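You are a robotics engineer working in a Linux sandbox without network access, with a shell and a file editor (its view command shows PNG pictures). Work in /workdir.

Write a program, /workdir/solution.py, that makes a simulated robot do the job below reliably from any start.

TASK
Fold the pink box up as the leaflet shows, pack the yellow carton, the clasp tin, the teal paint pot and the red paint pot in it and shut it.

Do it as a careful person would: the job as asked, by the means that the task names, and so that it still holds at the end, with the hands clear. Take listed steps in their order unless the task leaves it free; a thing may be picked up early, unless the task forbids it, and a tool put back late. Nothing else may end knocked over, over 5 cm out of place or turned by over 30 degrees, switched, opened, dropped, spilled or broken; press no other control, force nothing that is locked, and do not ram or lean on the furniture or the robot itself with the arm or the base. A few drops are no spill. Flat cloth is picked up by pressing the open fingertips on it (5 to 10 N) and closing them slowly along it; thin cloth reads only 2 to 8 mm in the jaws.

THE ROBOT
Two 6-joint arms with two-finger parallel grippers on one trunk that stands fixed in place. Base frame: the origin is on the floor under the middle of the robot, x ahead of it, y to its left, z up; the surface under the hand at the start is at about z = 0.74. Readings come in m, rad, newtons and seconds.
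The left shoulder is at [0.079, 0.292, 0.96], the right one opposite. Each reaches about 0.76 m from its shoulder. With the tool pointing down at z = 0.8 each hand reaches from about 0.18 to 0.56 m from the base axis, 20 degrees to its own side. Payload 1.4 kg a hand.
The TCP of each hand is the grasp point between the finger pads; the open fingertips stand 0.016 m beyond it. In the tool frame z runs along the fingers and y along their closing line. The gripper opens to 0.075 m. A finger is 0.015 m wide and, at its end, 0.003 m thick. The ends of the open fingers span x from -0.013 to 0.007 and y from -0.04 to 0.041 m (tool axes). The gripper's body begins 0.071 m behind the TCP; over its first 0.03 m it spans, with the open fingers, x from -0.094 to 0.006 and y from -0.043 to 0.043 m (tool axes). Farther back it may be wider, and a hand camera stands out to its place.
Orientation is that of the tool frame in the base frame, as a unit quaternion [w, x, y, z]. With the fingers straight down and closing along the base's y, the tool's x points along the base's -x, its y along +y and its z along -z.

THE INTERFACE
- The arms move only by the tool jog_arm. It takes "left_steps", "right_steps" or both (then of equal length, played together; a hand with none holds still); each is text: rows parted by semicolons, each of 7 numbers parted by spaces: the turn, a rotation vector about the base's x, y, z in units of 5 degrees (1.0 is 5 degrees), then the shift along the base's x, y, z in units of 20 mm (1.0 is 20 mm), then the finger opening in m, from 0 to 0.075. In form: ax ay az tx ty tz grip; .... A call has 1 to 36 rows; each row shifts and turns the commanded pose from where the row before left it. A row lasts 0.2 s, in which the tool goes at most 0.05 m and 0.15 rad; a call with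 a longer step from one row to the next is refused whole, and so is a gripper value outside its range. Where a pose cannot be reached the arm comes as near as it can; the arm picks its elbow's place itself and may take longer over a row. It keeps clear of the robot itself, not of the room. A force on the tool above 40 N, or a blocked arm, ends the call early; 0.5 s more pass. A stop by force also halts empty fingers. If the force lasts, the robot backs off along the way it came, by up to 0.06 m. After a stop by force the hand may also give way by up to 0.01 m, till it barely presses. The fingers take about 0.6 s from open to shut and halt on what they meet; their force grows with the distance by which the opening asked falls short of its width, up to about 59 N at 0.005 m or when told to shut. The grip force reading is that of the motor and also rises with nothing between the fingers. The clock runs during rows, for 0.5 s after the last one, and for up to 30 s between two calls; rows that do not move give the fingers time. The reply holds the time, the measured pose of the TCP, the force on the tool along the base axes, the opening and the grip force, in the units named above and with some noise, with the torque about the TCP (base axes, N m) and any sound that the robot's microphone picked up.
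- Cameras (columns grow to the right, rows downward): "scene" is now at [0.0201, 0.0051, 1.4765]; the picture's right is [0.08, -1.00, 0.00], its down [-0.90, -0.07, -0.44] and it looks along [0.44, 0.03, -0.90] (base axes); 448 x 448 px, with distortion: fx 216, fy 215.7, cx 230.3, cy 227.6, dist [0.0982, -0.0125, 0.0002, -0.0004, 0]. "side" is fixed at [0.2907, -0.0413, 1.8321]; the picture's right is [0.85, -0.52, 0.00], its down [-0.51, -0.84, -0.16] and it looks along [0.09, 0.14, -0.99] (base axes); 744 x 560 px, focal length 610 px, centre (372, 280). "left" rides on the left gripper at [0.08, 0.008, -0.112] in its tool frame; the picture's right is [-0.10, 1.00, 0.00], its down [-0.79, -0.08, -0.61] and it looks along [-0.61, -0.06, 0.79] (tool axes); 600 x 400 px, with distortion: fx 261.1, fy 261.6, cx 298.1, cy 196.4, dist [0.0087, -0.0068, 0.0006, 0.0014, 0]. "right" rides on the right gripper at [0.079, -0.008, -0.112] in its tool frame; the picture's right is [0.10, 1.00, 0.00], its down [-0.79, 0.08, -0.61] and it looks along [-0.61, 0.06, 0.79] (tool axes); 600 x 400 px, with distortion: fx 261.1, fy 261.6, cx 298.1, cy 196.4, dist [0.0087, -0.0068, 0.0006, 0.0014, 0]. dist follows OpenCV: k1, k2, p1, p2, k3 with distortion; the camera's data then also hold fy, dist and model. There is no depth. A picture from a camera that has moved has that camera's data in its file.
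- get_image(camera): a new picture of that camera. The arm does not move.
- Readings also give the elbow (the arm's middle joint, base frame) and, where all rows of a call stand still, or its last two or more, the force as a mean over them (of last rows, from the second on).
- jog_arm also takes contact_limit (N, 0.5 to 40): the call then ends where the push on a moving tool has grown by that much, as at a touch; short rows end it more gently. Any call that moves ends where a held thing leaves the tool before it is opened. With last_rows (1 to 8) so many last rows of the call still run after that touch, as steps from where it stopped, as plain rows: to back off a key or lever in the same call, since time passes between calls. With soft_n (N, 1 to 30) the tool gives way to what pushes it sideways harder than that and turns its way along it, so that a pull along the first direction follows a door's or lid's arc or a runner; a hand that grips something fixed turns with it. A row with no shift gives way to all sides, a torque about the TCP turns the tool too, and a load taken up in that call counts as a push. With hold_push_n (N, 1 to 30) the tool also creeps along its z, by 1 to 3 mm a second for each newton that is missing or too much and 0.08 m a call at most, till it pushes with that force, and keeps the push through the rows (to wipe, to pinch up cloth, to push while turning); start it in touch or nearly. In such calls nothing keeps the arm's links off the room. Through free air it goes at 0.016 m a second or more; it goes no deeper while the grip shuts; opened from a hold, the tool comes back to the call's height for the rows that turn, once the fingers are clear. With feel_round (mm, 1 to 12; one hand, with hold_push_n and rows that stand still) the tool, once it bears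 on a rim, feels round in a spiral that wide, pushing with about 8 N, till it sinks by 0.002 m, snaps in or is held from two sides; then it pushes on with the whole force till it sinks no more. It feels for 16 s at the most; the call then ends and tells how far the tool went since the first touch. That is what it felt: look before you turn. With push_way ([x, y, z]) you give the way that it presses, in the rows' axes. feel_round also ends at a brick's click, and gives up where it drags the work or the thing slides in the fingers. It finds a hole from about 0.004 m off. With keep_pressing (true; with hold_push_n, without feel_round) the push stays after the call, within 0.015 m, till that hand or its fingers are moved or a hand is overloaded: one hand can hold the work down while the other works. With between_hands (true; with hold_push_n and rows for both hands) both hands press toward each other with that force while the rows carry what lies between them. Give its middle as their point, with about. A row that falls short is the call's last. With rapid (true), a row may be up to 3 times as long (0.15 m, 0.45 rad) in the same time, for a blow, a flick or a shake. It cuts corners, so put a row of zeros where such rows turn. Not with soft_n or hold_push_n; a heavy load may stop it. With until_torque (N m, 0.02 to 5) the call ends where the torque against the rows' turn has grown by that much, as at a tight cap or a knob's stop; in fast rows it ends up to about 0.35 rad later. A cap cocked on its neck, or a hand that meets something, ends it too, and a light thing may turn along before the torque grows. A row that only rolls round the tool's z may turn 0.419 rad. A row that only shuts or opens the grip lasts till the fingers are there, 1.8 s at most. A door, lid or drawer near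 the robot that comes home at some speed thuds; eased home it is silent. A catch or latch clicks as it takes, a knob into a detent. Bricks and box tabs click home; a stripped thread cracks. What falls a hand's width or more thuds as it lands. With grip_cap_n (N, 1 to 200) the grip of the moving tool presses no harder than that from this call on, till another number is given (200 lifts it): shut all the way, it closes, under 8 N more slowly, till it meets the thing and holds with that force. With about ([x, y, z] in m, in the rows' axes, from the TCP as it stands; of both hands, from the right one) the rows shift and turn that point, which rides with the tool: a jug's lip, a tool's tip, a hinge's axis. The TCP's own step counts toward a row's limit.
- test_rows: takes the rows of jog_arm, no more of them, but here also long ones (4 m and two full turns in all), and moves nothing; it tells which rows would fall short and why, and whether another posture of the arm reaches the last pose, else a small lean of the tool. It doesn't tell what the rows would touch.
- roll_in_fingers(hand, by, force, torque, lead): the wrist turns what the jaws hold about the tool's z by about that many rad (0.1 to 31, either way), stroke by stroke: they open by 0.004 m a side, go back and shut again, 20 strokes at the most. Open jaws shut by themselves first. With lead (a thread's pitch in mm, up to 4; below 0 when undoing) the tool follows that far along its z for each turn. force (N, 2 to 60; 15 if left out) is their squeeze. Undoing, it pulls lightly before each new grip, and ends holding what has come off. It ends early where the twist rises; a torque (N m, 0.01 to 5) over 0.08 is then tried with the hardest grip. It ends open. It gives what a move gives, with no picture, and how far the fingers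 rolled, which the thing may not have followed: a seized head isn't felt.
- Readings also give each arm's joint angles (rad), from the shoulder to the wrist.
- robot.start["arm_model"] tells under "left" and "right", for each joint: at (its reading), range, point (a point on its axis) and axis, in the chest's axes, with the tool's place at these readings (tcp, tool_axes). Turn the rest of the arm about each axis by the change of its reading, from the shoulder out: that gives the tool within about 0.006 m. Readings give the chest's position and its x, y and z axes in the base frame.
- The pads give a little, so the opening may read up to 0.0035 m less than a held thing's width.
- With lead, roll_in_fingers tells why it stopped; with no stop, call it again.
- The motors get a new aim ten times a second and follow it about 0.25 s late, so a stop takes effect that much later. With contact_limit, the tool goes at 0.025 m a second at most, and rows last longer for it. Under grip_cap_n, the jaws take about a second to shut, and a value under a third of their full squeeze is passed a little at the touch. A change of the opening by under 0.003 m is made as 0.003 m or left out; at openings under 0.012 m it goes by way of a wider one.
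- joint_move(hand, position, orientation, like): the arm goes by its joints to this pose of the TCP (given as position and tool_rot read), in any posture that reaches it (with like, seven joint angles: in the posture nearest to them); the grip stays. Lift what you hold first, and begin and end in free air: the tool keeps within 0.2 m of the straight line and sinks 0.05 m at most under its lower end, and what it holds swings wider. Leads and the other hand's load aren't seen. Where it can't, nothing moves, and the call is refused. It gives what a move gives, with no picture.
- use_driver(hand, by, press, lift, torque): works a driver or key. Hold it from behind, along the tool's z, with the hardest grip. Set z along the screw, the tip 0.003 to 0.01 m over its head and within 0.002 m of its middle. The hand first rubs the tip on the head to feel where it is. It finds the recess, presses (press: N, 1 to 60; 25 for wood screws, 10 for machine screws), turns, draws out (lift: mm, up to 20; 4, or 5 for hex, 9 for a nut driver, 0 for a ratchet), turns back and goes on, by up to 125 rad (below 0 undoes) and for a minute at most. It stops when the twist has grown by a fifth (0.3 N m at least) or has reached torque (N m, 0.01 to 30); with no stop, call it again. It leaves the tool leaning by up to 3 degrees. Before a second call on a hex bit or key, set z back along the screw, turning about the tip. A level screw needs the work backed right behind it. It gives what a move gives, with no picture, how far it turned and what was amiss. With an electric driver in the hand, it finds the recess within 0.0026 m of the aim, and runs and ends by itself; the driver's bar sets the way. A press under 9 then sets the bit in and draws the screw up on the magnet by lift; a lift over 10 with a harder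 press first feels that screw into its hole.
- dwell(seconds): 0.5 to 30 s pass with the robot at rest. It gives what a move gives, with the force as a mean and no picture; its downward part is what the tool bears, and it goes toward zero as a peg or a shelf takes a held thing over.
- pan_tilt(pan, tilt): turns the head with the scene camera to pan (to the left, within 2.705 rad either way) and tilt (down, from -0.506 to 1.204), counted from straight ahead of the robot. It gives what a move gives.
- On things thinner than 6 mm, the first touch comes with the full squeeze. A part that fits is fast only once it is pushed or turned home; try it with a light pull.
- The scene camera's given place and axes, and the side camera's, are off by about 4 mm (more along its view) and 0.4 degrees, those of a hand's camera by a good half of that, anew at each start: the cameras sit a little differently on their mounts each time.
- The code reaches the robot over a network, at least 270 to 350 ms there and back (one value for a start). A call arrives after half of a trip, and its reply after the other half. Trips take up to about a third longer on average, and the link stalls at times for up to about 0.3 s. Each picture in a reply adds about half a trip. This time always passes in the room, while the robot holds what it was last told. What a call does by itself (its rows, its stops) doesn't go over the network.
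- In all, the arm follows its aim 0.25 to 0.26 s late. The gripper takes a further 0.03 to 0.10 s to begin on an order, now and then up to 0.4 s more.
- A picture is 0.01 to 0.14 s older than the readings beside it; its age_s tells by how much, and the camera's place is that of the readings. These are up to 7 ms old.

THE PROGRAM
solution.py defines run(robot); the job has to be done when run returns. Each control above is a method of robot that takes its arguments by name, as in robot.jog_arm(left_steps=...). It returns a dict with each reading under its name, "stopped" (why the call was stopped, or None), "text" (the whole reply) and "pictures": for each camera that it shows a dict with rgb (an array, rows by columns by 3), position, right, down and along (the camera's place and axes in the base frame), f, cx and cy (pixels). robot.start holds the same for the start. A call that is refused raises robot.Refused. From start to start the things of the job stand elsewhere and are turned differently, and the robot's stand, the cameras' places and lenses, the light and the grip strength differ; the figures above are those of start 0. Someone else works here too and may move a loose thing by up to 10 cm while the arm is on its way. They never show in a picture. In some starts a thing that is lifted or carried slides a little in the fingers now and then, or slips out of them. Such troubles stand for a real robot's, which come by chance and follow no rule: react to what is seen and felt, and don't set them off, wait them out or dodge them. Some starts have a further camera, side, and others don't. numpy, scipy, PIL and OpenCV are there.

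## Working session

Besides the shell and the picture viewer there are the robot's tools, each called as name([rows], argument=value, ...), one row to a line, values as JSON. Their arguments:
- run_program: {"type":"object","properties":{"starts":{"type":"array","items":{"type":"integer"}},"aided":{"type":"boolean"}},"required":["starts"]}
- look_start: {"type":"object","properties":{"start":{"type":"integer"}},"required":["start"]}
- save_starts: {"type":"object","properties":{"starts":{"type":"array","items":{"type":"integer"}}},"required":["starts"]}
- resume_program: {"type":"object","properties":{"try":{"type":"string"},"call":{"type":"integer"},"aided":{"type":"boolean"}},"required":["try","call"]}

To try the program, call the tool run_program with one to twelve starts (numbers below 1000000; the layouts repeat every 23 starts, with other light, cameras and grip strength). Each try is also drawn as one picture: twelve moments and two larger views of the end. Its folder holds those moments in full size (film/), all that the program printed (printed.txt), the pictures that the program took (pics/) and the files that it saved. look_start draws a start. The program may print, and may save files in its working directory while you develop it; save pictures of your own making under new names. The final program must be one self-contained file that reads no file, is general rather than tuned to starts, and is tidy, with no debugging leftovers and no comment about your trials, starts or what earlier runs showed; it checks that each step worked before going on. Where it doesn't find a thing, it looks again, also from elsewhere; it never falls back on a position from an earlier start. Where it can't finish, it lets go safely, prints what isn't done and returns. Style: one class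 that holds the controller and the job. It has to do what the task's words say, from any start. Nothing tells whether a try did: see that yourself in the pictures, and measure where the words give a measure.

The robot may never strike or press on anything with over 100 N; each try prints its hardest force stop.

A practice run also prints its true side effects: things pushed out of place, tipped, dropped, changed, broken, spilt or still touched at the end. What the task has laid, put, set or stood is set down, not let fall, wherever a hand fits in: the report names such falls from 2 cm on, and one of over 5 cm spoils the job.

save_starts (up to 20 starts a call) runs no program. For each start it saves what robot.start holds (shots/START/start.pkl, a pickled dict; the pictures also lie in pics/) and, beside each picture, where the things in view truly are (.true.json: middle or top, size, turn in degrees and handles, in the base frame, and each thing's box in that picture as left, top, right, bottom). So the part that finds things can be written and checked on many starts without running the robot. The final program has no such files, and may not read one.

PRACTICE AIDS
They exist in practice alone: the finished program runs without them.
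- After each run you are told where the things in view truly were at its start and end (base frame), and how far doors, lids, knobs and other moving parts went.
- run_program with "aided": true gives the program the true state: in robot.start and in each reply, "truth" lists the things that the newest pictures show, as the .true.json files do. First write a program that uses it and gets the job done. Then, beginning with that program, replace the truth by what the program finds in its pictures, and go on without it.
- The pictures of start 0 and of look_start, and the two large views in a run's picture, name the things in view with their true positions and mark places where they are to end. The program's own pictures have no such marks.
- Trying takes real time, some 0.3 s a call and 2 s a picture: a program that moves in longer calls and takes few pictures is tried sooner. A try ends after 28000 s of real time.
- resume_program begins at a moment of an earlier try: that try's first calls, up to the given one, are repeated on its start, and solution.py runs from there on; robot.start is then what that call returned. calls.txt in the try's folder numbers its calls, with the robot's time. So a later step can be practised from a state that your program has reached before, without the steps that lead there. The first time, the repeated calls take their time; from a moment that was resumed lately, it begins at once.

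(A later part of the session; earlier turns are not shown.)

```bash
cd /workdir; ls; wc -l src/*; cat src/00_head.py
```

```text
__pycache__
bench.py
bench2.py
bench3.py
bench4.py
build.py
chk1.py
chk2.py
cmpb.py
dev.py
devlib.py
dry.py
dry2.py
dry3.py
e1.py
e10.py
e11.py
e2.py
e3.py
e4.py
e5.py
e6.py
e7.py
e8.py
e9.py
ed.py
fallback_071.py
fallback_091.py
fit0.py
fitbody.py
inbox.py
lat.py
lib.py
mont.py
old
pics
rs.py
runs
shots
show.sh
solution.py
src
start0
states
stiff.py
stub.py
t0.py
t1.py
t2.py
t_bias.py
t_bias2.py
t_cal.py
t_cal2.py
t_col.py
t_drop.py
t_ears.py
t_fp.py
t_front.py
t_g.py
t_grasp.py
t_hov.py
t_hov2.py
t_layouts.py
t_map.py
t_match.py
t_scene.py
t_seek.py
t_show.py
t_show2.py
t_show3.py
v
v1.py
v2.py
v3.py
v4.py
v5.py
v6.py
v7.py
v8.py
  148 src/00_head.py
  243 src/10_arm.py
  380 src/20_see.py
  500 src/30_fold.py
  411 src/40_things.py
   91 src/50_job.py
 1773 total
"""Folds the pink mailer box, packs the four things of the kit into it and shuts it.

Lengths are in mm, angles of the card in degrees, joint angles in rad. The world frame is the
robot's base frame lifted to the table top. The box has a frame of its own in the middle of its
floor: u runs across it, v towards the lid.
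"""
import itertools
import re
from collections import namedtuple
from contextlib import suppress
from functools import partial

import cv2
import numpy as np
from scipy import ndimage
from scipy.optimize import least_squares
from scipy.spatial.transform import Rotation

EX, EY, EZ = np.eye(3)
ORIGIN = 740.0 * EZ
SIDE = {"left": 1, "right": -1}
OTHER = {"left": "right", "right": "left"}

# The arms.
JOINT_RANGE = np.array([[-2.58, 2.58], [-1.536, 2.059], [0.035, 3.054],
                        [-1.536, 1.536], [0.035, 3.107], [-2.059, 2.059]])
JOINT_STIFFNESS = 1e3 * np.array([320, 350, 350, 17, 16.5, 10])
JOINT_FRICTION = 1e-3 * np.array([0.7, 1.5, 1.5, 4.5, 4.5, 5.0])
UPPER_ARM, FOREARM, WRIST, ELBOW_KINK = 264.0, 252.24, 74.0, 0.24017
WRIST_TO_TCP = np.array([44.0, 0.0, 166.3])
# How far the fingers reach beyond the TCP, and where their pads hold a thing (tool axes).
FINGER_END, PADS = 16.0, (-3, 0, 7)
# What a hand is to do: where its TCP is to be, its tool axes, its opening and the force that it is to exert.
Aim = namedtuple("Aim", "tcp axes grip force")
# A jog row, with the aim, the commanded pose and the joints' last directions that it leaves, and the aims to come.
Row = namedtuple("Row", "text aim pose heading rest")
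# Spread of an arm's errors: joint zeros, place of the shoulder, place and turn of its camera.
ARM_SPREAD = np.array([.015, .015, .015, .07, .04, .04, 25, 10, 10, 2, 2, 2, .005, .005, .005])

# Corners of a gripper from the middle of its fingertips: x, y outside the finger, z (tool axes).
GRIPPER = np.array([(7, 3, 0), (-13, 3, 0), (6, 12, -28), (-40, 12, -28), (6, 33, -62), (-94, 33, -80),
                    (6, 38, -114), (-94, 38, -120), (82, -10, -128), (114, -10, -148)])
TRUNK_FRONT, TRUNK_TOP, SHOULDER_RADIUS = 157.0, 124.0, 75.0

# The things to pack: the hand that takes each, its size, the sums of log red, green and blue by which it
# stands out from the table, whether its top is white, how far its shape alone counts from near, how clearly
# it has to show in the box, its place and heading there, and how far beside that place it comes down.
# The lid's wings need the room along the side walls.
Thing = namedtuple("Thing", "hand length width height tints white shape faint slot beside")
THINGS = {
    "yellow carton": Thing("right", 85, 48, 26, [(3, 3, -3)], False, 0.6, 0.32, (27, 20, 0), 0),
    "clasp tin": Thing("right", 50, 50, 22, [(3, 3, 3)], True, 1.0, 0.42, (-41, 20, 0), -6),
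    "teal paint pot": Thing("left", 34, 34, 32, [(-4, 4, 0), (-4, -2, 6)], False, 0.5, 0.4, (-32, -29, -90), 0),
    "red paint pot": Thing("left", 34, 34, 32, [(4, -4, 0), (6, 10, -16)], False, 0.5, 0.27, (32, -29, -90), 0),
}
PACKING_PITCHES = (16, 24, 32)
ALL_PITCHES = (-24, -16, -8, 0, 8, 16, 24, 32, 41, 50)

# The map of the table, and how far out the trunk hides the table from the head.
CELL, MAP_LOW, MAP_HIGH, HIDDEN = 4.0, (150, -620), (860, 620), 200.0

# The blank: each panel with its parent, a point of its crease, the way out from it, its corners.
CARD = 2.5
Panel = namedtuple("Panel", "parent crease out corners")


def across(near_width, near, far_width, far):
    """Corners of a panel that lies across the middle line of the blank."""
    return [(-near_width, near), (near_width, near), (far_width, far), (-far_width, far)]


PANELS = {
    "floor": Panel(None, (0, 0), (0, 1), across(86.5, -71.5, 86.5, 71.5)),
    "front wall": Panel("floor", (0, -71.5), (0, -1), across(87.5, -71.5, 87.5, -116.6)),
    "wall top": Panel("front wall", (0, -116.6), (0, -1), across(84, -116.6, 84, -123.4)),
    "inner wall": Panel("wall top", (0, -123.4), (0, -1), across(84, -123.4, 81.5, -167)),
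    "back wall": Panel("floor", (0, 71.5), (0, 1), across(87.5, 71.5, 87.5, 116.6)),
    "lid": Panel("back wall", (0, 116.6), (0, 1), across(82, 116.6, 82, 250)),
    "flap": Panel("lid", (0, 250), (0, 1), across(77, 250, 66, 288)),
}
for _name, _parent, _crease, _out, _corners in [
        ("side", "floor", (86.5, 0), (1, 0), [(86.5, -68.2), (132, -68.2), (132, 68.2), (86.5, 68.2)]),
        ("front ear", "{} side", (110, -68.2), (0, -1),
         [(89.5, -68.2), (130, -68.2), (130, -106), (120, -127), (89.5, -127)]),
        ("back ear", "{} side", (110, 68.2), (0, 1),
         [(89.5, 68.2), (130, 68.2), (130, 101), (120, 121.5), (89.5, 121.5)]),
        ("wing", "lid", (82, 183), (1, 0),
         [(82, 123.5), (94, 127.5), (104, 138), (119.5, 165), (119.5, 229), (82, 244.4)]),
        ("tab", "inner wall", (48, -167), (0, -1), [(31, -167), (64.5, -167), (64, -170), (31.5, -170)])]:
    for _hand, _side in SIDE.items():
        _flip = np.array([-_side, 1])
        PANELS[f"{_hand} {_name}"] = Panel(_parent.format(_hand), _crease * _flip, _out * _flip, _corners * _flip)

SIDES_UP = {f"{hand} {name}": angle for hand in SIDE for name, angle in (("side", 90), ("front ear", 90), ("back ear", 88))}
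TRAY = {**SIDES_UP, "front wall": 90, "wall top": 81, "inner wall": 99}
SPRUNG = {"front wall": 48, "wall top": 54, "inner wall": 55}
# The angles to which panels that nothing holds spring back at least.
SPRINGS_BACK = {"side": 88, "front ear": 84, "flap": 64}
SHUT, AJAR = {"back wall": 88, "lid": 93, "flap": 86}, {"back wall": 45, "lid": 42, "flap": 55}

# Where the box stands for each part of the work (x, y from the lane, turn), how far it is folded when
# it gets there, and the room that the hands need beside it (from and to in u, from and to in v).
Station = namedtuple("Station", "place folds room")
STATIONS = {
    "sides": Station((372, 0, -90), {}, (-215, 215, -5, 90)),
    "front": Station((414, 0, -45), SIDES_UP, (-60, 25, -250, 0)),
    "wings": Station((350, 0, -90), TRAY, (-220, 220, 180, 270)),
    "lid": Station((400, 60, -180), TRAY, (-80, 5, 0, 390)),
}
PIVOT = 60.0
# Points near the blank's rim by which it is drawn over the table.
HOLDS = [(0, -140), (0, 266)] + [(side * u, v) for side in (1, -1) for u, v in
                                 ((108, -95), (108, 0), (108, 92), (98, 195), (55, -140), (45, 266), (50, 0), (50, 150))]


class Stuck(Exception):
    """The job cannot go on."""


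def turn(vector):
    """Rotation matrix of a rotation vector."""
    return cv2.Rodrigues(np.asarray(vector, float))[0]


def turn_of(matrix):
    """Rotation vector of a rotation matrix."""
    return Rotation.from_matrix(matrix).as_rotvec()


def about(axis, degrees):
    return turn(np.asarray(axis) * np.radians(degrees))


def unit(vectors):
    return vectors / np.maximum(np.linalg.norm(vectors, axis=-1, keepdims=True), 1e-9)


def flat(point, z=0.0):
    """The point over or under the given one at height z."""
    return np.array([point[0], point[1], z], float)


def polar(degrees):
    return np.array([np.cos(np.radians(degrees)), np.sin(np.radians(degrees))])


def wrap(degrees, period=360):
    return (degrees + period / 2) % period - period / 2
```

```bash
cd /workdir; cat src/30_fold.py
```

```text
    # ------------------------------------------------------------------ working on the card

    def press(self, spots, force, others=None):
        """Sets each hand's shut fingertips on its point, with its tool axes, and bears down.

        Hands in `others` go to their aims meanwhile.
        """
        goals = {hand: self.tip_at(point + 10 * EZ, axes) for hand, (point, axes) in spots.items()}
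        self.travel({**goals, **(others or {})})
        self.settle(*goals, *(others or {}), within=1.5)
        self.move({hand: [self.tip_at(point, axes), self.tip_at(point, axes), self.tip_at(point, axes, force=-force * EZ)]
                   for hand, (point, axes) in spots.items()}, speed=40)

    def let_go(self, *hands, rise=60.0):
        self.move({hand: [self.shifted(hand, 0 * EZ), self.shifted(hand, 8 * EZ), self.shifted(hand, rise * EZ)]
                   for hand in hands})

    def release(self, hand, grip):
        """Opens the fingers and rises from what they held."""
        self.go(hand, self.shifted(hand, 0 * EZ))
        self.go(hand, self.shifted(hand, 0 * EZ, grip=grip), grip_cap_n=200)
        self.go(hand, self.shifted(hand, 70 * EZ))

    def pitch_for(self, point):
        """How far forward a hand has to point to work at a place."""
        return float(np.clip((point[0] - 440) / 4, 0, 35))

    @staticmethod
    def pivot(place):
        """The middle of the flat blank."""
        return flat(place) + about(EZ, place[2]) @ EY * PIVOT

    def on_stroke(self, start, end, part):
        """The blank's place part of the way from one place to another."""
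        yaw = start[2] + part * wrap(end[2] - start[2])
        return flat((1 - part) * self.pivot(start) + part * self.pivot(end) - self.pivot((0, 0, yaw)), yaw)

    def next_stroke(self, place):
        """Where one stroke takes the blank: first to its station, and only there round."""
        goal = self.stations()[0]
        swing = wrap(goal[2] - place[2])
        most = 15 if np.linalg.norm(self.pivot(goal) - self.pivot(place)) > 30 else 48
        yaw = place[2] + np.clip(swing, -most, most)
        return flat(self.pivot(goal) - self.pivot((0, 0, yaw)), yaw)

    def slide(self, goal):
        """One stroke that draws the flat blank to a place, with a fingertip of each hand on it.

        The fingertips stand as far apart as they can, or they would slip instead of turning it,
        and they are steep enough for their pads to bear on the card.
        """
        parts = np.linspace(0, 1, 11)
        places = [self.on_stroke(self.place, goal, part) for part in parts]
        tracks = [np.array([flat(place, CARD) + about(EZ, place[2]) @ flat(hold) for place in places]) for hold in HOLDS]

        def stance(hand, track):
            return self.stance(hand, EY, 12 * SIDE[hand], min(33, 10 + self.pitch_for(track.max(0))))

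        def usable(hand, track):
            aims = [self.tip_at(point, stance(hand, track)) for point in track[::5]]
            return track[:, 0].min() > 325 and all(
                self.slack(hand, aim) > 0.15 and self.clearance(hand, aim) > 4 for aim in aims)

        def drawing(hand, track):
            heading = unit(np.gradient(track, axis=0))
            return [self.tip_at(point, stance(hand, track), force=12 * (0.55 * way - EZ))
                    for point, way in zip(track, heading)]

        pairs = itertools.product(*([track for track in tracks if usable(hand, track)] for hand in SIDE))
        pairs = [pair for pair in pairs if (pair[0] - pair[1])[:, 1].min() > 100]
        if not pairs:
            raise Stuck("the hands cannot reach the blank")
        pair = dict(zip(SIDE, max(pairs, key=lambda pair: (
            min(np.linalg.norm(pair[0][0] - pair[1][0]), 300) - np.max(pair, initial=500) / 3))))
        self.press({hand: (track[0], stance(hand, track)) for hand, track in pair.items()}, 12)
        self.move({hand: drawing(hand, track) for hand, track in pair.items()}, speed=60)
        self.let_go(*SIDE)
        self.place = goal

    def lay_blank(self):
        """Brings the flat blank to its station, with the lid away from the robot."""
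        for _ in range(10):
            off = self.place - self.stations()[0]
            if -6 < off[0] < 18 and abs(off[1]) < 16 and abs(wrap(off[2])) < 6:
                return
            self.slide(self.next_stroke(self.place))
            self.look(0, 20)
        raise Stuck("the blank could not be laid straight")

    def crease(self, name):
        """Middle of the crease of a panel whose parent lies flat, and the way out from it."""
        panel = PANELS[name]
        return self.spot(*panel.crease, CARD / 2), self.way(*panel.out)

    def on_arc(self, name, radius, angle):
        """The point of a panel's underside at a distance from its crease, and the way it folds there."""
        middle, out = self.crease(name)
        cos, sin = polar(angle)
        normal = EZ * cos - out * sin
        return middle + radius * (out * cos + EZ * sin) - CARD / 2 * normal, normal

    def start_side(self, hand, raised):
        """Starts a side's crease: one hand holds the side down, the other lifts the card by its far edge.

        An edge that lies flat is held by friction alone, so it is first lifted just a little. After
        that it stays off the table (it is `raised`), and the finger gets under it.
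        """
        middle, out = self.crease(hand + " side")
        lifter, span = OTHER[hand], 218.5

        def lifting(angle, back=0.0, push=0.0, down=0.0, tilt=4.0):
            cos, sin = polar(angle)
            along = EZ * sin - out * cos
            return self.tip_at(middle + (span + back) * along - 0.5 * EZ, self.stance(lifter, -out, tilt),
                               75, -out, -push * along - down * EZ)

        def carrying(angle):
            under = np.interp(angle, (5, 45), (0, 14)) + np.interp(angle, (0, 10), (2, 11 if raised else 4))
            return lifting(angle, -under, np.interp(angle, (5, 25), (5, 2)), tilt=np.interp(angle, (0, 15), (12, 30)))

        ready = lifting(0, 6)._replace(tcp=lifting(0, 6).tcp + 8 * EZ)
        self.press({hand: (middle + 13 * out + CARD / 2 * EZ, self.stance(hand, out, 15))}, 28, {lifter: ready})
        for _ in range(0 if raised else 4):
            self.go(lifter, lifting(0, 6), lifting(0, 6, 0, 8), lifting(0, 2, 4, 8), lifting(0, 0, 8, 8),
                    lifting(0, 0, 11.5, 8), lifting(0, 0, 10.5, 4),
                    *(lifting(angle, 0, 10.5) for angle in (0.5, 1, 3, 7, 12, 17, 22)), speed=28)
            held = np.linalg.norm(self.tip(lifter, -out) - middle) > span - 15
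            self.go(lifter, *(lifting(angle, 0, 7) for angle in (16, 10, 6, 3) if held),
                    lifting(3 if held else 20, 12), ready, speed=100)
            if held:
                break
        self.go(lifter, lifting(0, 6, tilt=10), lifting(0, 6, 0, 5, 10), lifting(0, 2, 4, 5, 10), lifting(0, 0, 7, 4, 10),
                *map(carrying, (1, 3, 6, 10, 15)), speed=50)
        self.go(lifter, *map(carrying, np.linspace(20, 50, 7)), speed=80)
        self.go(lifter, *map(carrying, np.linspace(45, 14, 6)), speed=150)
        self.move({hand: [self.shifted(hand, 0 * EZ), self.shifted(hand, 30 * EZ)],
                   lifter: [*(lifting(angle, -5, 1, tilt=30) for angle in (10, 6, 3)), lifting(2, 14, tilt=30)]}, speed=100)

    def hold_floor(self, hand, force):
        """Holds the box down by its floor, off its middle on the hand's own side."""
        side = SIDE[hand]
        self.press({hand: (self.spot(-32 * side, 0, CARD), self.stance(hand, self.way(-side, 0), 18))}, force)

    def raise_side(self, hand):
        """Folds a started side well past upright with a finger from underneath, so that it springs back to it."""
        name = hand + " side"
        (middle, out), rest = self.crease(name), self.folds[name]
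        goal = 151 if rest < 60 else 158

        def pushing(radius, angle, push=0.0):
            point, normal = self.on_arc(name, radius, angle)
            return self.tip_at(flat(point, max(point[2], 3)), self.stance(hand, out, 42), 30, out, push * normal)

        self.park(hand)
        self.hold_floor(OTHER[hand], 20)
        if rest < 30:
            start = pushing(55.5, 0)
            self.travel({hand: start._replace(tcp=start.tcp + 5 * EZ)})
            self.settle(hand, within=1.5)
            self.go(hand, start, pushing(36.5, 0)._replace(force=-2 * out - EZ), speed=30)
            self.go(hand, *(pushing(35.5, angle, 3.2) for angle in range(10, 71, 10)), speed=40)
            self.go(hand, pushing(37.5, 45), pushing(43.5, 20), pushing(49.5, 10), speed=60)
            rest = 30
        else:
            self.travel({hand: pushing(55.5, max(rest - 50, 10))})
        angles = np.arange(goal, rest - 5, -12)[::-1]
        self.go(hand, pushing(31, max(rest - 40, 10)),
                *(pushing(33, angle, np.interp(angle, (90, 140), (4.5, 8))) for angle in angles), speed=40)
        offset = self.tip(hand, out) - middle
        if np.degrees(np.arctan2(offset[2], offset @ out)) < goal - 5:
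            self.settle(hand)
        self.go(hand, *(pushing(35, angle) for angle in np.arange(goal - 15, 69, -15)), speed=60)
        self.let_go(*SIDE)
        self.folds[name] = 81

    def fold_sides(self):
        """The right side is not held later on; if it leaned out far, its ear would jam the front wall."""
        sides = [hand + " side" for hand in SIDE]
        for _ in range(4):
            for hand in SIDE:
                if self.folds[hand + " side"] < 8:
                    self.start_side(hand, raised=self.folds[OTHER[hand] + " side"] >= 8)
                    self.folds[hand + " side"] = 15
            self.let_go(*SIDE)
            self.look(0, 0, *sides)
            if min(self.folds[name] for name in sides) >= 8:
                break
        else:
            raise Stuck("the side walls could not be lifted off the table")
        self.repeat("the side walls", {hand + " side": (72, partial(self.raise_side, hand)) for hand in SIDE})
        if self.folds["right side"] < 78:
            self.raise_side("right")
            self.look(0, 0, *sides)

    def repeat(self, what, steps, v=0.0):
        """Does the step for each panel, and again for those that are then seen short of their least angle."""
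        for _ in range(4):
            short = [name for name, (least, _) in steps.items() if self.folds[name] < least]
            if not short:
                return
            before = dict(self.folds)
            for name in short:
                steps[name][1]()
            self.look(0, v, *steps, guesses=({}, before))
        if any(self.folds[name] < least for name, (least, _) in steps.items()):
            raise Stuck(f"{what} would not stay folded")

    def fold_ear(self, hand, end):
        """Sweeps an ear round with one finger and pinches it against its side wall.

        The fingertip starts low and far out on the ear, or the side wall would lean in and jam it.
        """
        side, holder = SIDE[hand], OTHER[hand]
        inward = self.way(side, 0)

        def finger(a, b, tilt, pitch, roll, grip, push=(0, 0), z=24):
            axes = about(EZ, side * roll) @ self.stance(hand, -inward, tilt, pitch)
            point = self.spot(side * (a - 86.5), (68.2 + b) * (1 if end == "back" else -1), z)
            return self.tip_at(point, axes, grip, inward, self.way(side * push[0], push[1]))

        if end == "front":
            sweep = [finger(-28, 52, 25, 0, 0, 0), finger(-8, 52, 25, 0, 10, 0), finger(16, 48, 25, 0, 40, 0, (1, 0)),
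                     finger(36, 34, 20, 3, 45, 20, (0.5, 1)), finger(44, 14, 5, 10, 15, 64, (0, 1.5), 26),
                     finger(36, -6, 0, 10, 0, 58, (-0.5, 1.5), 26), finger(26, -14, 0, 10, 0, 36, (-1, 1))]
            pinch = finger(17, -16, 0, 10, 0, 21)
        else:
            sweep = [finger(-28, 42, 30, 0, 0, 0), finger(-6, 42, 30, 0, 0, 0), finger(16, 40, 30, 0, 0, 0, (1, 0)),
                     finger(32, 26, 25, 0, 0, 20, (0.5, -1)), finger(37, 4, 8, 0, 0, 60, (0, -1.5)),
                     finger(32, -16, 0, 0, 0, 54, (-0.5, -1.5)), finger(26, -25, 0, 0, 0, 36, (-1, -1))]
            pinch = finger(9.5, -27, 0, 0, 0, 13.5)
        if not self.aim[holder].force.any():
            self.park(hand)
            self.hold_floor(holder, 15)
        self.travel({hand: sweep[0]}, over=85)
        self.settle(hand, within=1.5)
        for aim in sweep[1:]:
            self.go(hand, aim, speed=60)
        self.go(hand, pinch, pinch, pinch, speed=30)
        back = [aim._replace(force=np.zeros(3)) for aim in sweep[:3:-1]]
        self.go(hand, *back, back[-1]._replace(tcp=back[-1].tcp + 45 * EZ), speed=80)
        self.folds[f"{hand} {end} ear"] = 80 if end == "front" else 88

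    def fold_ears(self):
        """A back ear that stands out over the back wall's crease would jam that wall, so these go further."""
        self.repeat("the ears", {f"{hand} {end} ear": (least, partial(self.fold_ear, hand, end))
                                 for hand in ("right", "left") for end, least in (("front", 66), ("back", 78))}, -15)

    def grasp_side(self, hand, pitch=0.0):
        """Takes the side wall on the hand's own side between the fingers."""
        side = SIDE[hand]
        self.park(OTHER[hand])
        for _ in range(3):
            aim = self.tip_at(self.spot(-86.5 * side, 20, 14), self.stance(hand, self.way(side, 0), 0, pitch), 44)
            self.travel({hand: aim})
            self.settle(hand, within=1.5)
            self.go(hand, aim._replace(grip=0), grip_cap_n=30)
            if np.linalg.norm(self.true_pose(hand)[0] - aim.tcp) < 8:
                return
            self.release(hand, 44)
            self.look(0, 0)
        raise Stuck("the side wall could not be taken")

    def carry(self, hand, goal):
        """Draws the box that the hand holds over the table to another place."""
        aim, change = self.shifted(hand, 0 * EZ), goal - self.place
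        change[2] = wrap(change[2])
        aims = []
        for part in np.linspace(0.1, 1, 10):
            swing = about(EZ, part * change[2])
            aims.append(aim._replace(tcp=flat(self.place + part * change) + swing @ (aim.tcp - flat(self.place)),
                                     axes=swing @ aim.axes))
        self.go(hand, *aims, speed=80)
        self.settle(hand, within=1.5)
        self.place = self.place + change

    def at_front(self, hand, v, z, tilt, grip=0.0, force=(0, 0), lean=15.0):
        """The aim of the hand that works the front wall, by its finger on the lid's side; it leans away from the other."""
        back = self.way(0, 1)
        upright = np.column_stack([self.way(-SIDE[hand], 0), SIDE[hand] * back, -EZ])
        axes = about(self.way(1, 0), tilt) @ about(back, -lean * SIDE[hand]) @ upright
        point = self.spot(-SIDE[hand] * np.interp(v, (-150, -60), (22, 46)), v, z)
        return self.tip_at(point, axes, grip, back, self.way(0, *force))

    def roll_front(self, hand):
        """Raises the front wall and rolls the inner wall over the ears.

        The other hand holds a side wall. It lifts the box first, so that a finger gets under the edge.
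        A finger that has lost the edge runs ahead of its aim.
        """
        holder = OTHER[hand]
        hold, finger = self.shifted(holder, 0 * EZ), partial(self.at_front, hand)

        def raising(angle, push=2.5):
            cos, sin = polar(angle)
            radius = np.interp(angle, (5, 25, 80), (92, 84, 79))
            return finger(-74 - radius * cos, 1 + radius * sin, np.interp(angle, (5, 40), (30, 38)),
                          np.interp(angle, (40, 80), (0, 34)), (push, 1.5 * cos))

        for push in 3, 4, 5:
            self.travel({hand: finger(-179, 12, 30)})
            self.settle(hand, within=1.5)
            self.go(holder, hold._replace(tcp=hold.tcp + 62 * EZ), speed=60)
            self.go(hand, finger(-176, 6, 30), finger(-163, 6, 30, 0, (push, 0)), speed=30)
            self.move({hand: [raising(angle, push) for angle in np.linspace(6, 22, 9)],
                       holder: [hold._replace(tcp=hold.tcp + rise * EZ) for rise in np.linspace(54, 0, 8)]
                       + [hold._replace(force=-15 * EZ)]}, speed=60)
            self.go(hand, raising(35), speed=60)
            if (self.true_pose(hand)[0] - self.aim[hand].tcp) @ self.way(0, 1, 1) < 8:
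                break
        else:
            raise Stuck("the front wall could not be lifted")
        for angle in 50, 65, 80, 92:
            self.go(hand, raising(angle), speed=60)
        self.folds.update(SPRUNG)
        for step in [(-54, 81, 38, 38, (4, -2)), (-38, 70, 38, 44, (4, -4)), (-32, 52, 33, 50, (4, -6)),
                     (-35, 32, 20, 41, (4, -9)), (-42, 16, 6, 30, (4, -10)), (-43, 6, 0, 28, (3, -6)),
                     (-43, 6, 0, 28, (3, 0))]:
            if not self.go(hand, finger(*step), speed=50):
                raise Stuck("the inner wall is jammed")

    def roll_front_again(self, hand):
        """Takes a front wall that has sprung open between the jaws, sets it upright and bends its inner wall down."""
        holder, finger = OTHER[hand], partial(self.at_front, hand)
        self.travel({hand: finger(-80, 102, 38, 75)}, over=125)
        self.settle(hand, within=1.5)
        self.go(holder, self.shifted(holder, 0 * EZ, force=-15 * EZ))
        self.folds.update(SPRUNG)
        for step in [(-42, 58, 38, 75), (-28, 70, 38, 73, (4, 0)), (-15, 78, 36, 72, (7, 0)), (-20, 56, 18, 56, (7, -1)),
                     (-28, 36, 6, 46, (6, -4)), (-37, 20, 3, 36, (5, -6)), (-43, 8, 0, 29, (4, -5)),
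                     (-43, 8, 0, 29, (3, 0))]:
            if not self.go(hand, finger(*step), speed=50):
                raise Stuck("the inner wall is jammed")

    def latch(self, hand):
        """Pinches the inner wall home; the other hand bears on its top edge, and the tabs snap in as the pinch eases."""
        finger, presser = partial(self.at_front, hand, lean=28), OTHER[hand]
        axes = self.stance(presser, self.way(SIDE[hand], 0), 14, 12)
        self.go(hand, finger(-50, 10, 0, 20, (2, 0)), finger(-57, 11, 0, 16), speed=40, grip_cap_n=200)
        self.go(hand, finger(-61, 11, 0), grip_cap_n=45)
        self.release(presser, 44)
        with suppress(Stuck):
            for v, force in (-61, 20), (-56, 24), (-66, 24):
                if self.clicks >= 2:
                    break
                self.press({presser: (self.spot(68 * SIDE[hand], v, 48), axes)}, force)
                self.go(hand, finger(-59, 11, 0, 14), grip_cap_n=200)
                self.go(hand, finger(-61, 11, 0), grip_cap_n=20)
                self.let_go(presser, rise=45)
        self.go(hand, finger(-36, 12, 0, 75), grip_cap_n=200)
        self.go(hand, finger(-36, 66, 0, 75))
        self.let_go(*SIDE)

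    def fold_front(self):
        """Makes the double front wall. It may stand by friction alone, so its two tabs have to be heard to snap in.

        The side that is not held is set upright first, or its ear would stand in the way.
        """
        rolled = self.folds["wall top"] > 0
        if rolled:
            self.look(0, -40, "front wall", guesses=(SPRUNG, TRAY))
            self.folds.update(TRAY if self.folds["front wall"] > 80 else {})
        self.grasp_side("right")
        self.release("right", 44)
        self.grasp_side("left")
        self.carry("left", self.stations()[1])
        self.folds["left side"] = 90
        self.glance("right", 20, -40)
        (self.roll_front_again if rolled else self.roll_front)("right")
        self.latch("right")
        if self.clicks < 2:
            raise Stuck("the tabs of the inner wall did not snap in")
        self.folds.update(TRAY)

    def tip_tray(self, hand, angle):
        """Tips the held tray over its back edge, so that the table starts the back wall's crease."""
        hold, edge = self.shifted(hand, 0 * EZ), self.spot(0, 71.5)

        def tipped(by):
            swing = about(self.way(1, 0), -by)
            return hold._replace(tcp=edge + swing @ (hold.tcp - edge), axes=swing @ hold.axes, force=-by / 12 * EZ)

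        self.go(hand, hold, grip_cap_n=200)
        self.go(hand, *map(tipped, np.linspace(0, angle, 7)), tipped(angle), speed=40)
        self.go(hand, *map(tipped, np.linspace(angle, 0, 7)), speed=60)
        self.folds["back wall"] = 14

    def on_panel(self, name, u, v, folds):
        """A point in the middle of a panel's card and its inward normal, when the box is folded this far."""
        axes, shift = (part[list(PANELS).index(name)] for part in self.frames(self.place, {**self.folds, **folds}))
        return shift + axes @ (u, v, 0), axes[:, 2]

    def fold_lid_part(self, hand, name, goal, held_at):
        """Folds a wing or the flap: a finger goes under the hovering lid, which the other hand then holds down."""
        holder, (middle, out) = OTHER[hand], self.crease(name)
        axes, hover = self.stance(hand, out, 42, self.pitch_for(middle)), self.folds["back wall"]
        holding = self.stance(holder, -out, 20, 10 + self.pitch_for(middle))

        def pushing(angle, push=0.0, radius=None):
            point, normal = self.on_arc(name, radius or np.interp(angle, (90, 135), (27, 31)), angle)
            return self.tip_at(flat(point, max(point[2], 7)), axes, np.interp(angle, (20, 70), (70, 26)), out, push * normal)

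        def pressing(wall, force=0.0):
            point, normal = self.on_panel("lid", held_at, 185, {"back wall": wall, "lid": 0})
            return self.tip_at(point + CARD / 2 * normal, holding, force=-force * EZ)

        self.park(*SIDE)
        self.travel({hand: pushing(0, radius=66), holder: pressing(hover + 10)})
        self.settle(hand, holder, within=1.5)
        self.go(hand, pushing(0, radius=29), speed=80)
        self.go(holder, *map(pressing, np.linspace(hover, 0, 4)), pressing(0, 22), speed=40)
        for angle in range(15, goal + 1, 15):
            self.go(hand, pushing(angle, max(5.5, 2 + angle / 25) * (angle > self.folds[name])), speed=30)
            if angle in (45, 90, 120):
                self.settle(hand, within=4)
        if goal == 180:
            self.go(hand, *[pushing(goal, 18)] * 12)
        self.go(hand, *(pushing(angle, radius=30) for angle in np.arange(goal - 15, goal / 2 - 25, -15)), speed=60)
        self.go(holder, pressing(0), pressing(hover / 2), pressing(hover + 5), speed=80)
        self.let_go(*SIDE)
        self.folds[name] = goal / 2

    def fold_wings(self):
        """Starts the back wall, so that the lid hovers, and folds the lid's wings upright."""
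        self.grasp_side("left")
        self.tip_tray("left", 48)
        self.carry("left", self.stations()[2])
        self.release("left", 44)
        self.look(0, 40, "back wall")
        for hand, side in SIDE.items():
            name = hand + " wing"
            self.repeat("a wing", {name: (82, partial(self.fold_lid_part, hand, name, 180, -12 * side))}, 110)

    def fold_flap(self):
        """Turns the box sideways and folds the lid's flap half way, where it stays springy."""
        self.grasp_side("left", 20)
        self.carry("left", self.stations()[3])
        self.release("left", 44)
        self.look(0, 100, "back wall")
        self.repeat("the flap", {"flap": (35, partial(self.fold_lid_part, "right", "flap", 105, 0))}, 190)

    def swing_lid(self, hand):
        """Swings the lid over while the other hand steadies the tray, till the jaws straddle its back corner."""
        holder, back = OTHER[hand], self.way(0, 1)

        def pushing(wall, lid, along, force=1.5, lean=42.0, grip=0.0):
            point, normal = self.on_panel("lid", 0, 116.6 + along, {"back wall": wall, "lid": lid})
            point = point - (CARD / 2 + 1) * normal
            axes = self.stance(hand, back, lean, 12)
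            return self.tip_at(flat(point, max(point[2], 10)), axes, grip, -back, force * normal)

        self.park(*SIDE)
        self.press({holder: (self.spot(0, -66, 48), self.stance(holder, -back, 55, 10))}, 10, {hand: pushing(0, 0, 175, 0)})
        self.go(hand, pushing(0, 0, 128, 0), pushing(22, 3, 126), pushing(36, 7, 120), pushing(55, 9, 104),
                pushing(72, 9, 92), pushing(90, 9, 88), pushing(90, 30, 88), pushing(90, 45, 85, 2, 35),
                pushing(90, 56, 78, 2, 25), pushing(90, 63, 66, 2, 18), speed=80)
        self.go(hand, pushing(90, 63, 60, 2, 18, 75), pushing(90, 64, 57, 2, 32, 75), self.straddling(hand, 25), speed=60)
        if self.error(hand) > 8.5:
            raise Stuck("the jaws did not get round the back of the box")
        self.settle(hand, within=2)
        self.go(holder, self.shifted(holder, 0 * EZ), self.shifted(holder, self.way(0, -34, 14)),
                self.shifted(holder, self.way(0, -50, 40)), speed=60)

    def straddling(self, hand, gape, push=0.0, down=3.0):
        """The aim with one finger high on the back wall and the other on the lid, which gapes by this angle."""
        back = self.way(0, 1)
        axes = self.stance(hand, back, 12 + 0.95 * gape, 12)
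        return self.tip_at(self.spot(0, 72, 32), axes, 75, back, -push * back - down * EZ)

    def tuck_flap(self, hand):
        """Bends the springy flap in behind the front wall, while the other hand backs the box and holds the lid."""
        backer, back, rest = OTHER[hand], self.way(0, 1), self.folds["flap"]
        axes = self.stance(hand, -back, 48, 10)

        def guiding(gape, angle):
            point, normal = self.on_panel("flap", 0, 272, {"back wall": 90, "lid": 90 - gape, "flap": angle})
            push = np.clip(0.17 * (angle - rest), 0, 8)
            return self.tip_at(point - (CARD / 2 - 0.27 * push) * normal, axes, 30, -back, push * normal)

        def both(*steps, speed):
            aims = [guiding(*step) for step in steps]
            self.move({hand: aims, backer: [self.straddling(backer, min(25, gape + 2), 0.6 * aim.force @ back)
                                            for (gape, _), aim in zip(steps, aims)]}, speed=speed)

        ready = guiding(33, rest)
        self.go(hand, ready._replace(tcp=ready.tcp - 35 * back), ready, speed=80)
        self.settle(hand, within=1.5)
        both((27, rest + 2), (24, 64), (23, 78), speed=40)
        both((22, 95), (21, 111), speed=40)
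        self.settle(hand, backer, within=2)
        both((17, 111), (14, 107), (11.5, 102), speed=25)
        self.settle(hand, within=2.5)
        self.move({backer: [self.straddling(backer, 8, 3, 8), self.straddling(backer, 3, 0, 8)],
                   hand: [self.shifted(hand, self.way(0, -10, 2)), self.shifted(hand, self.way(0, -35, 14))]}, speed=20)
        if self.error(backer) > 8:
            raise Stuck("something keeps the lid from coming down")
        self.press({hand: (self.spot(0, -45, 47.6), self.stance(hand, -back, 30, 10))}, 8)
        self.go(backer, self.shifted(backer, self.way(0, 8, 4)), self.shifted(backer, self.way(0, 20, 60)))
        self.let_go(hand)
        self.folds.update(SHUT)
```

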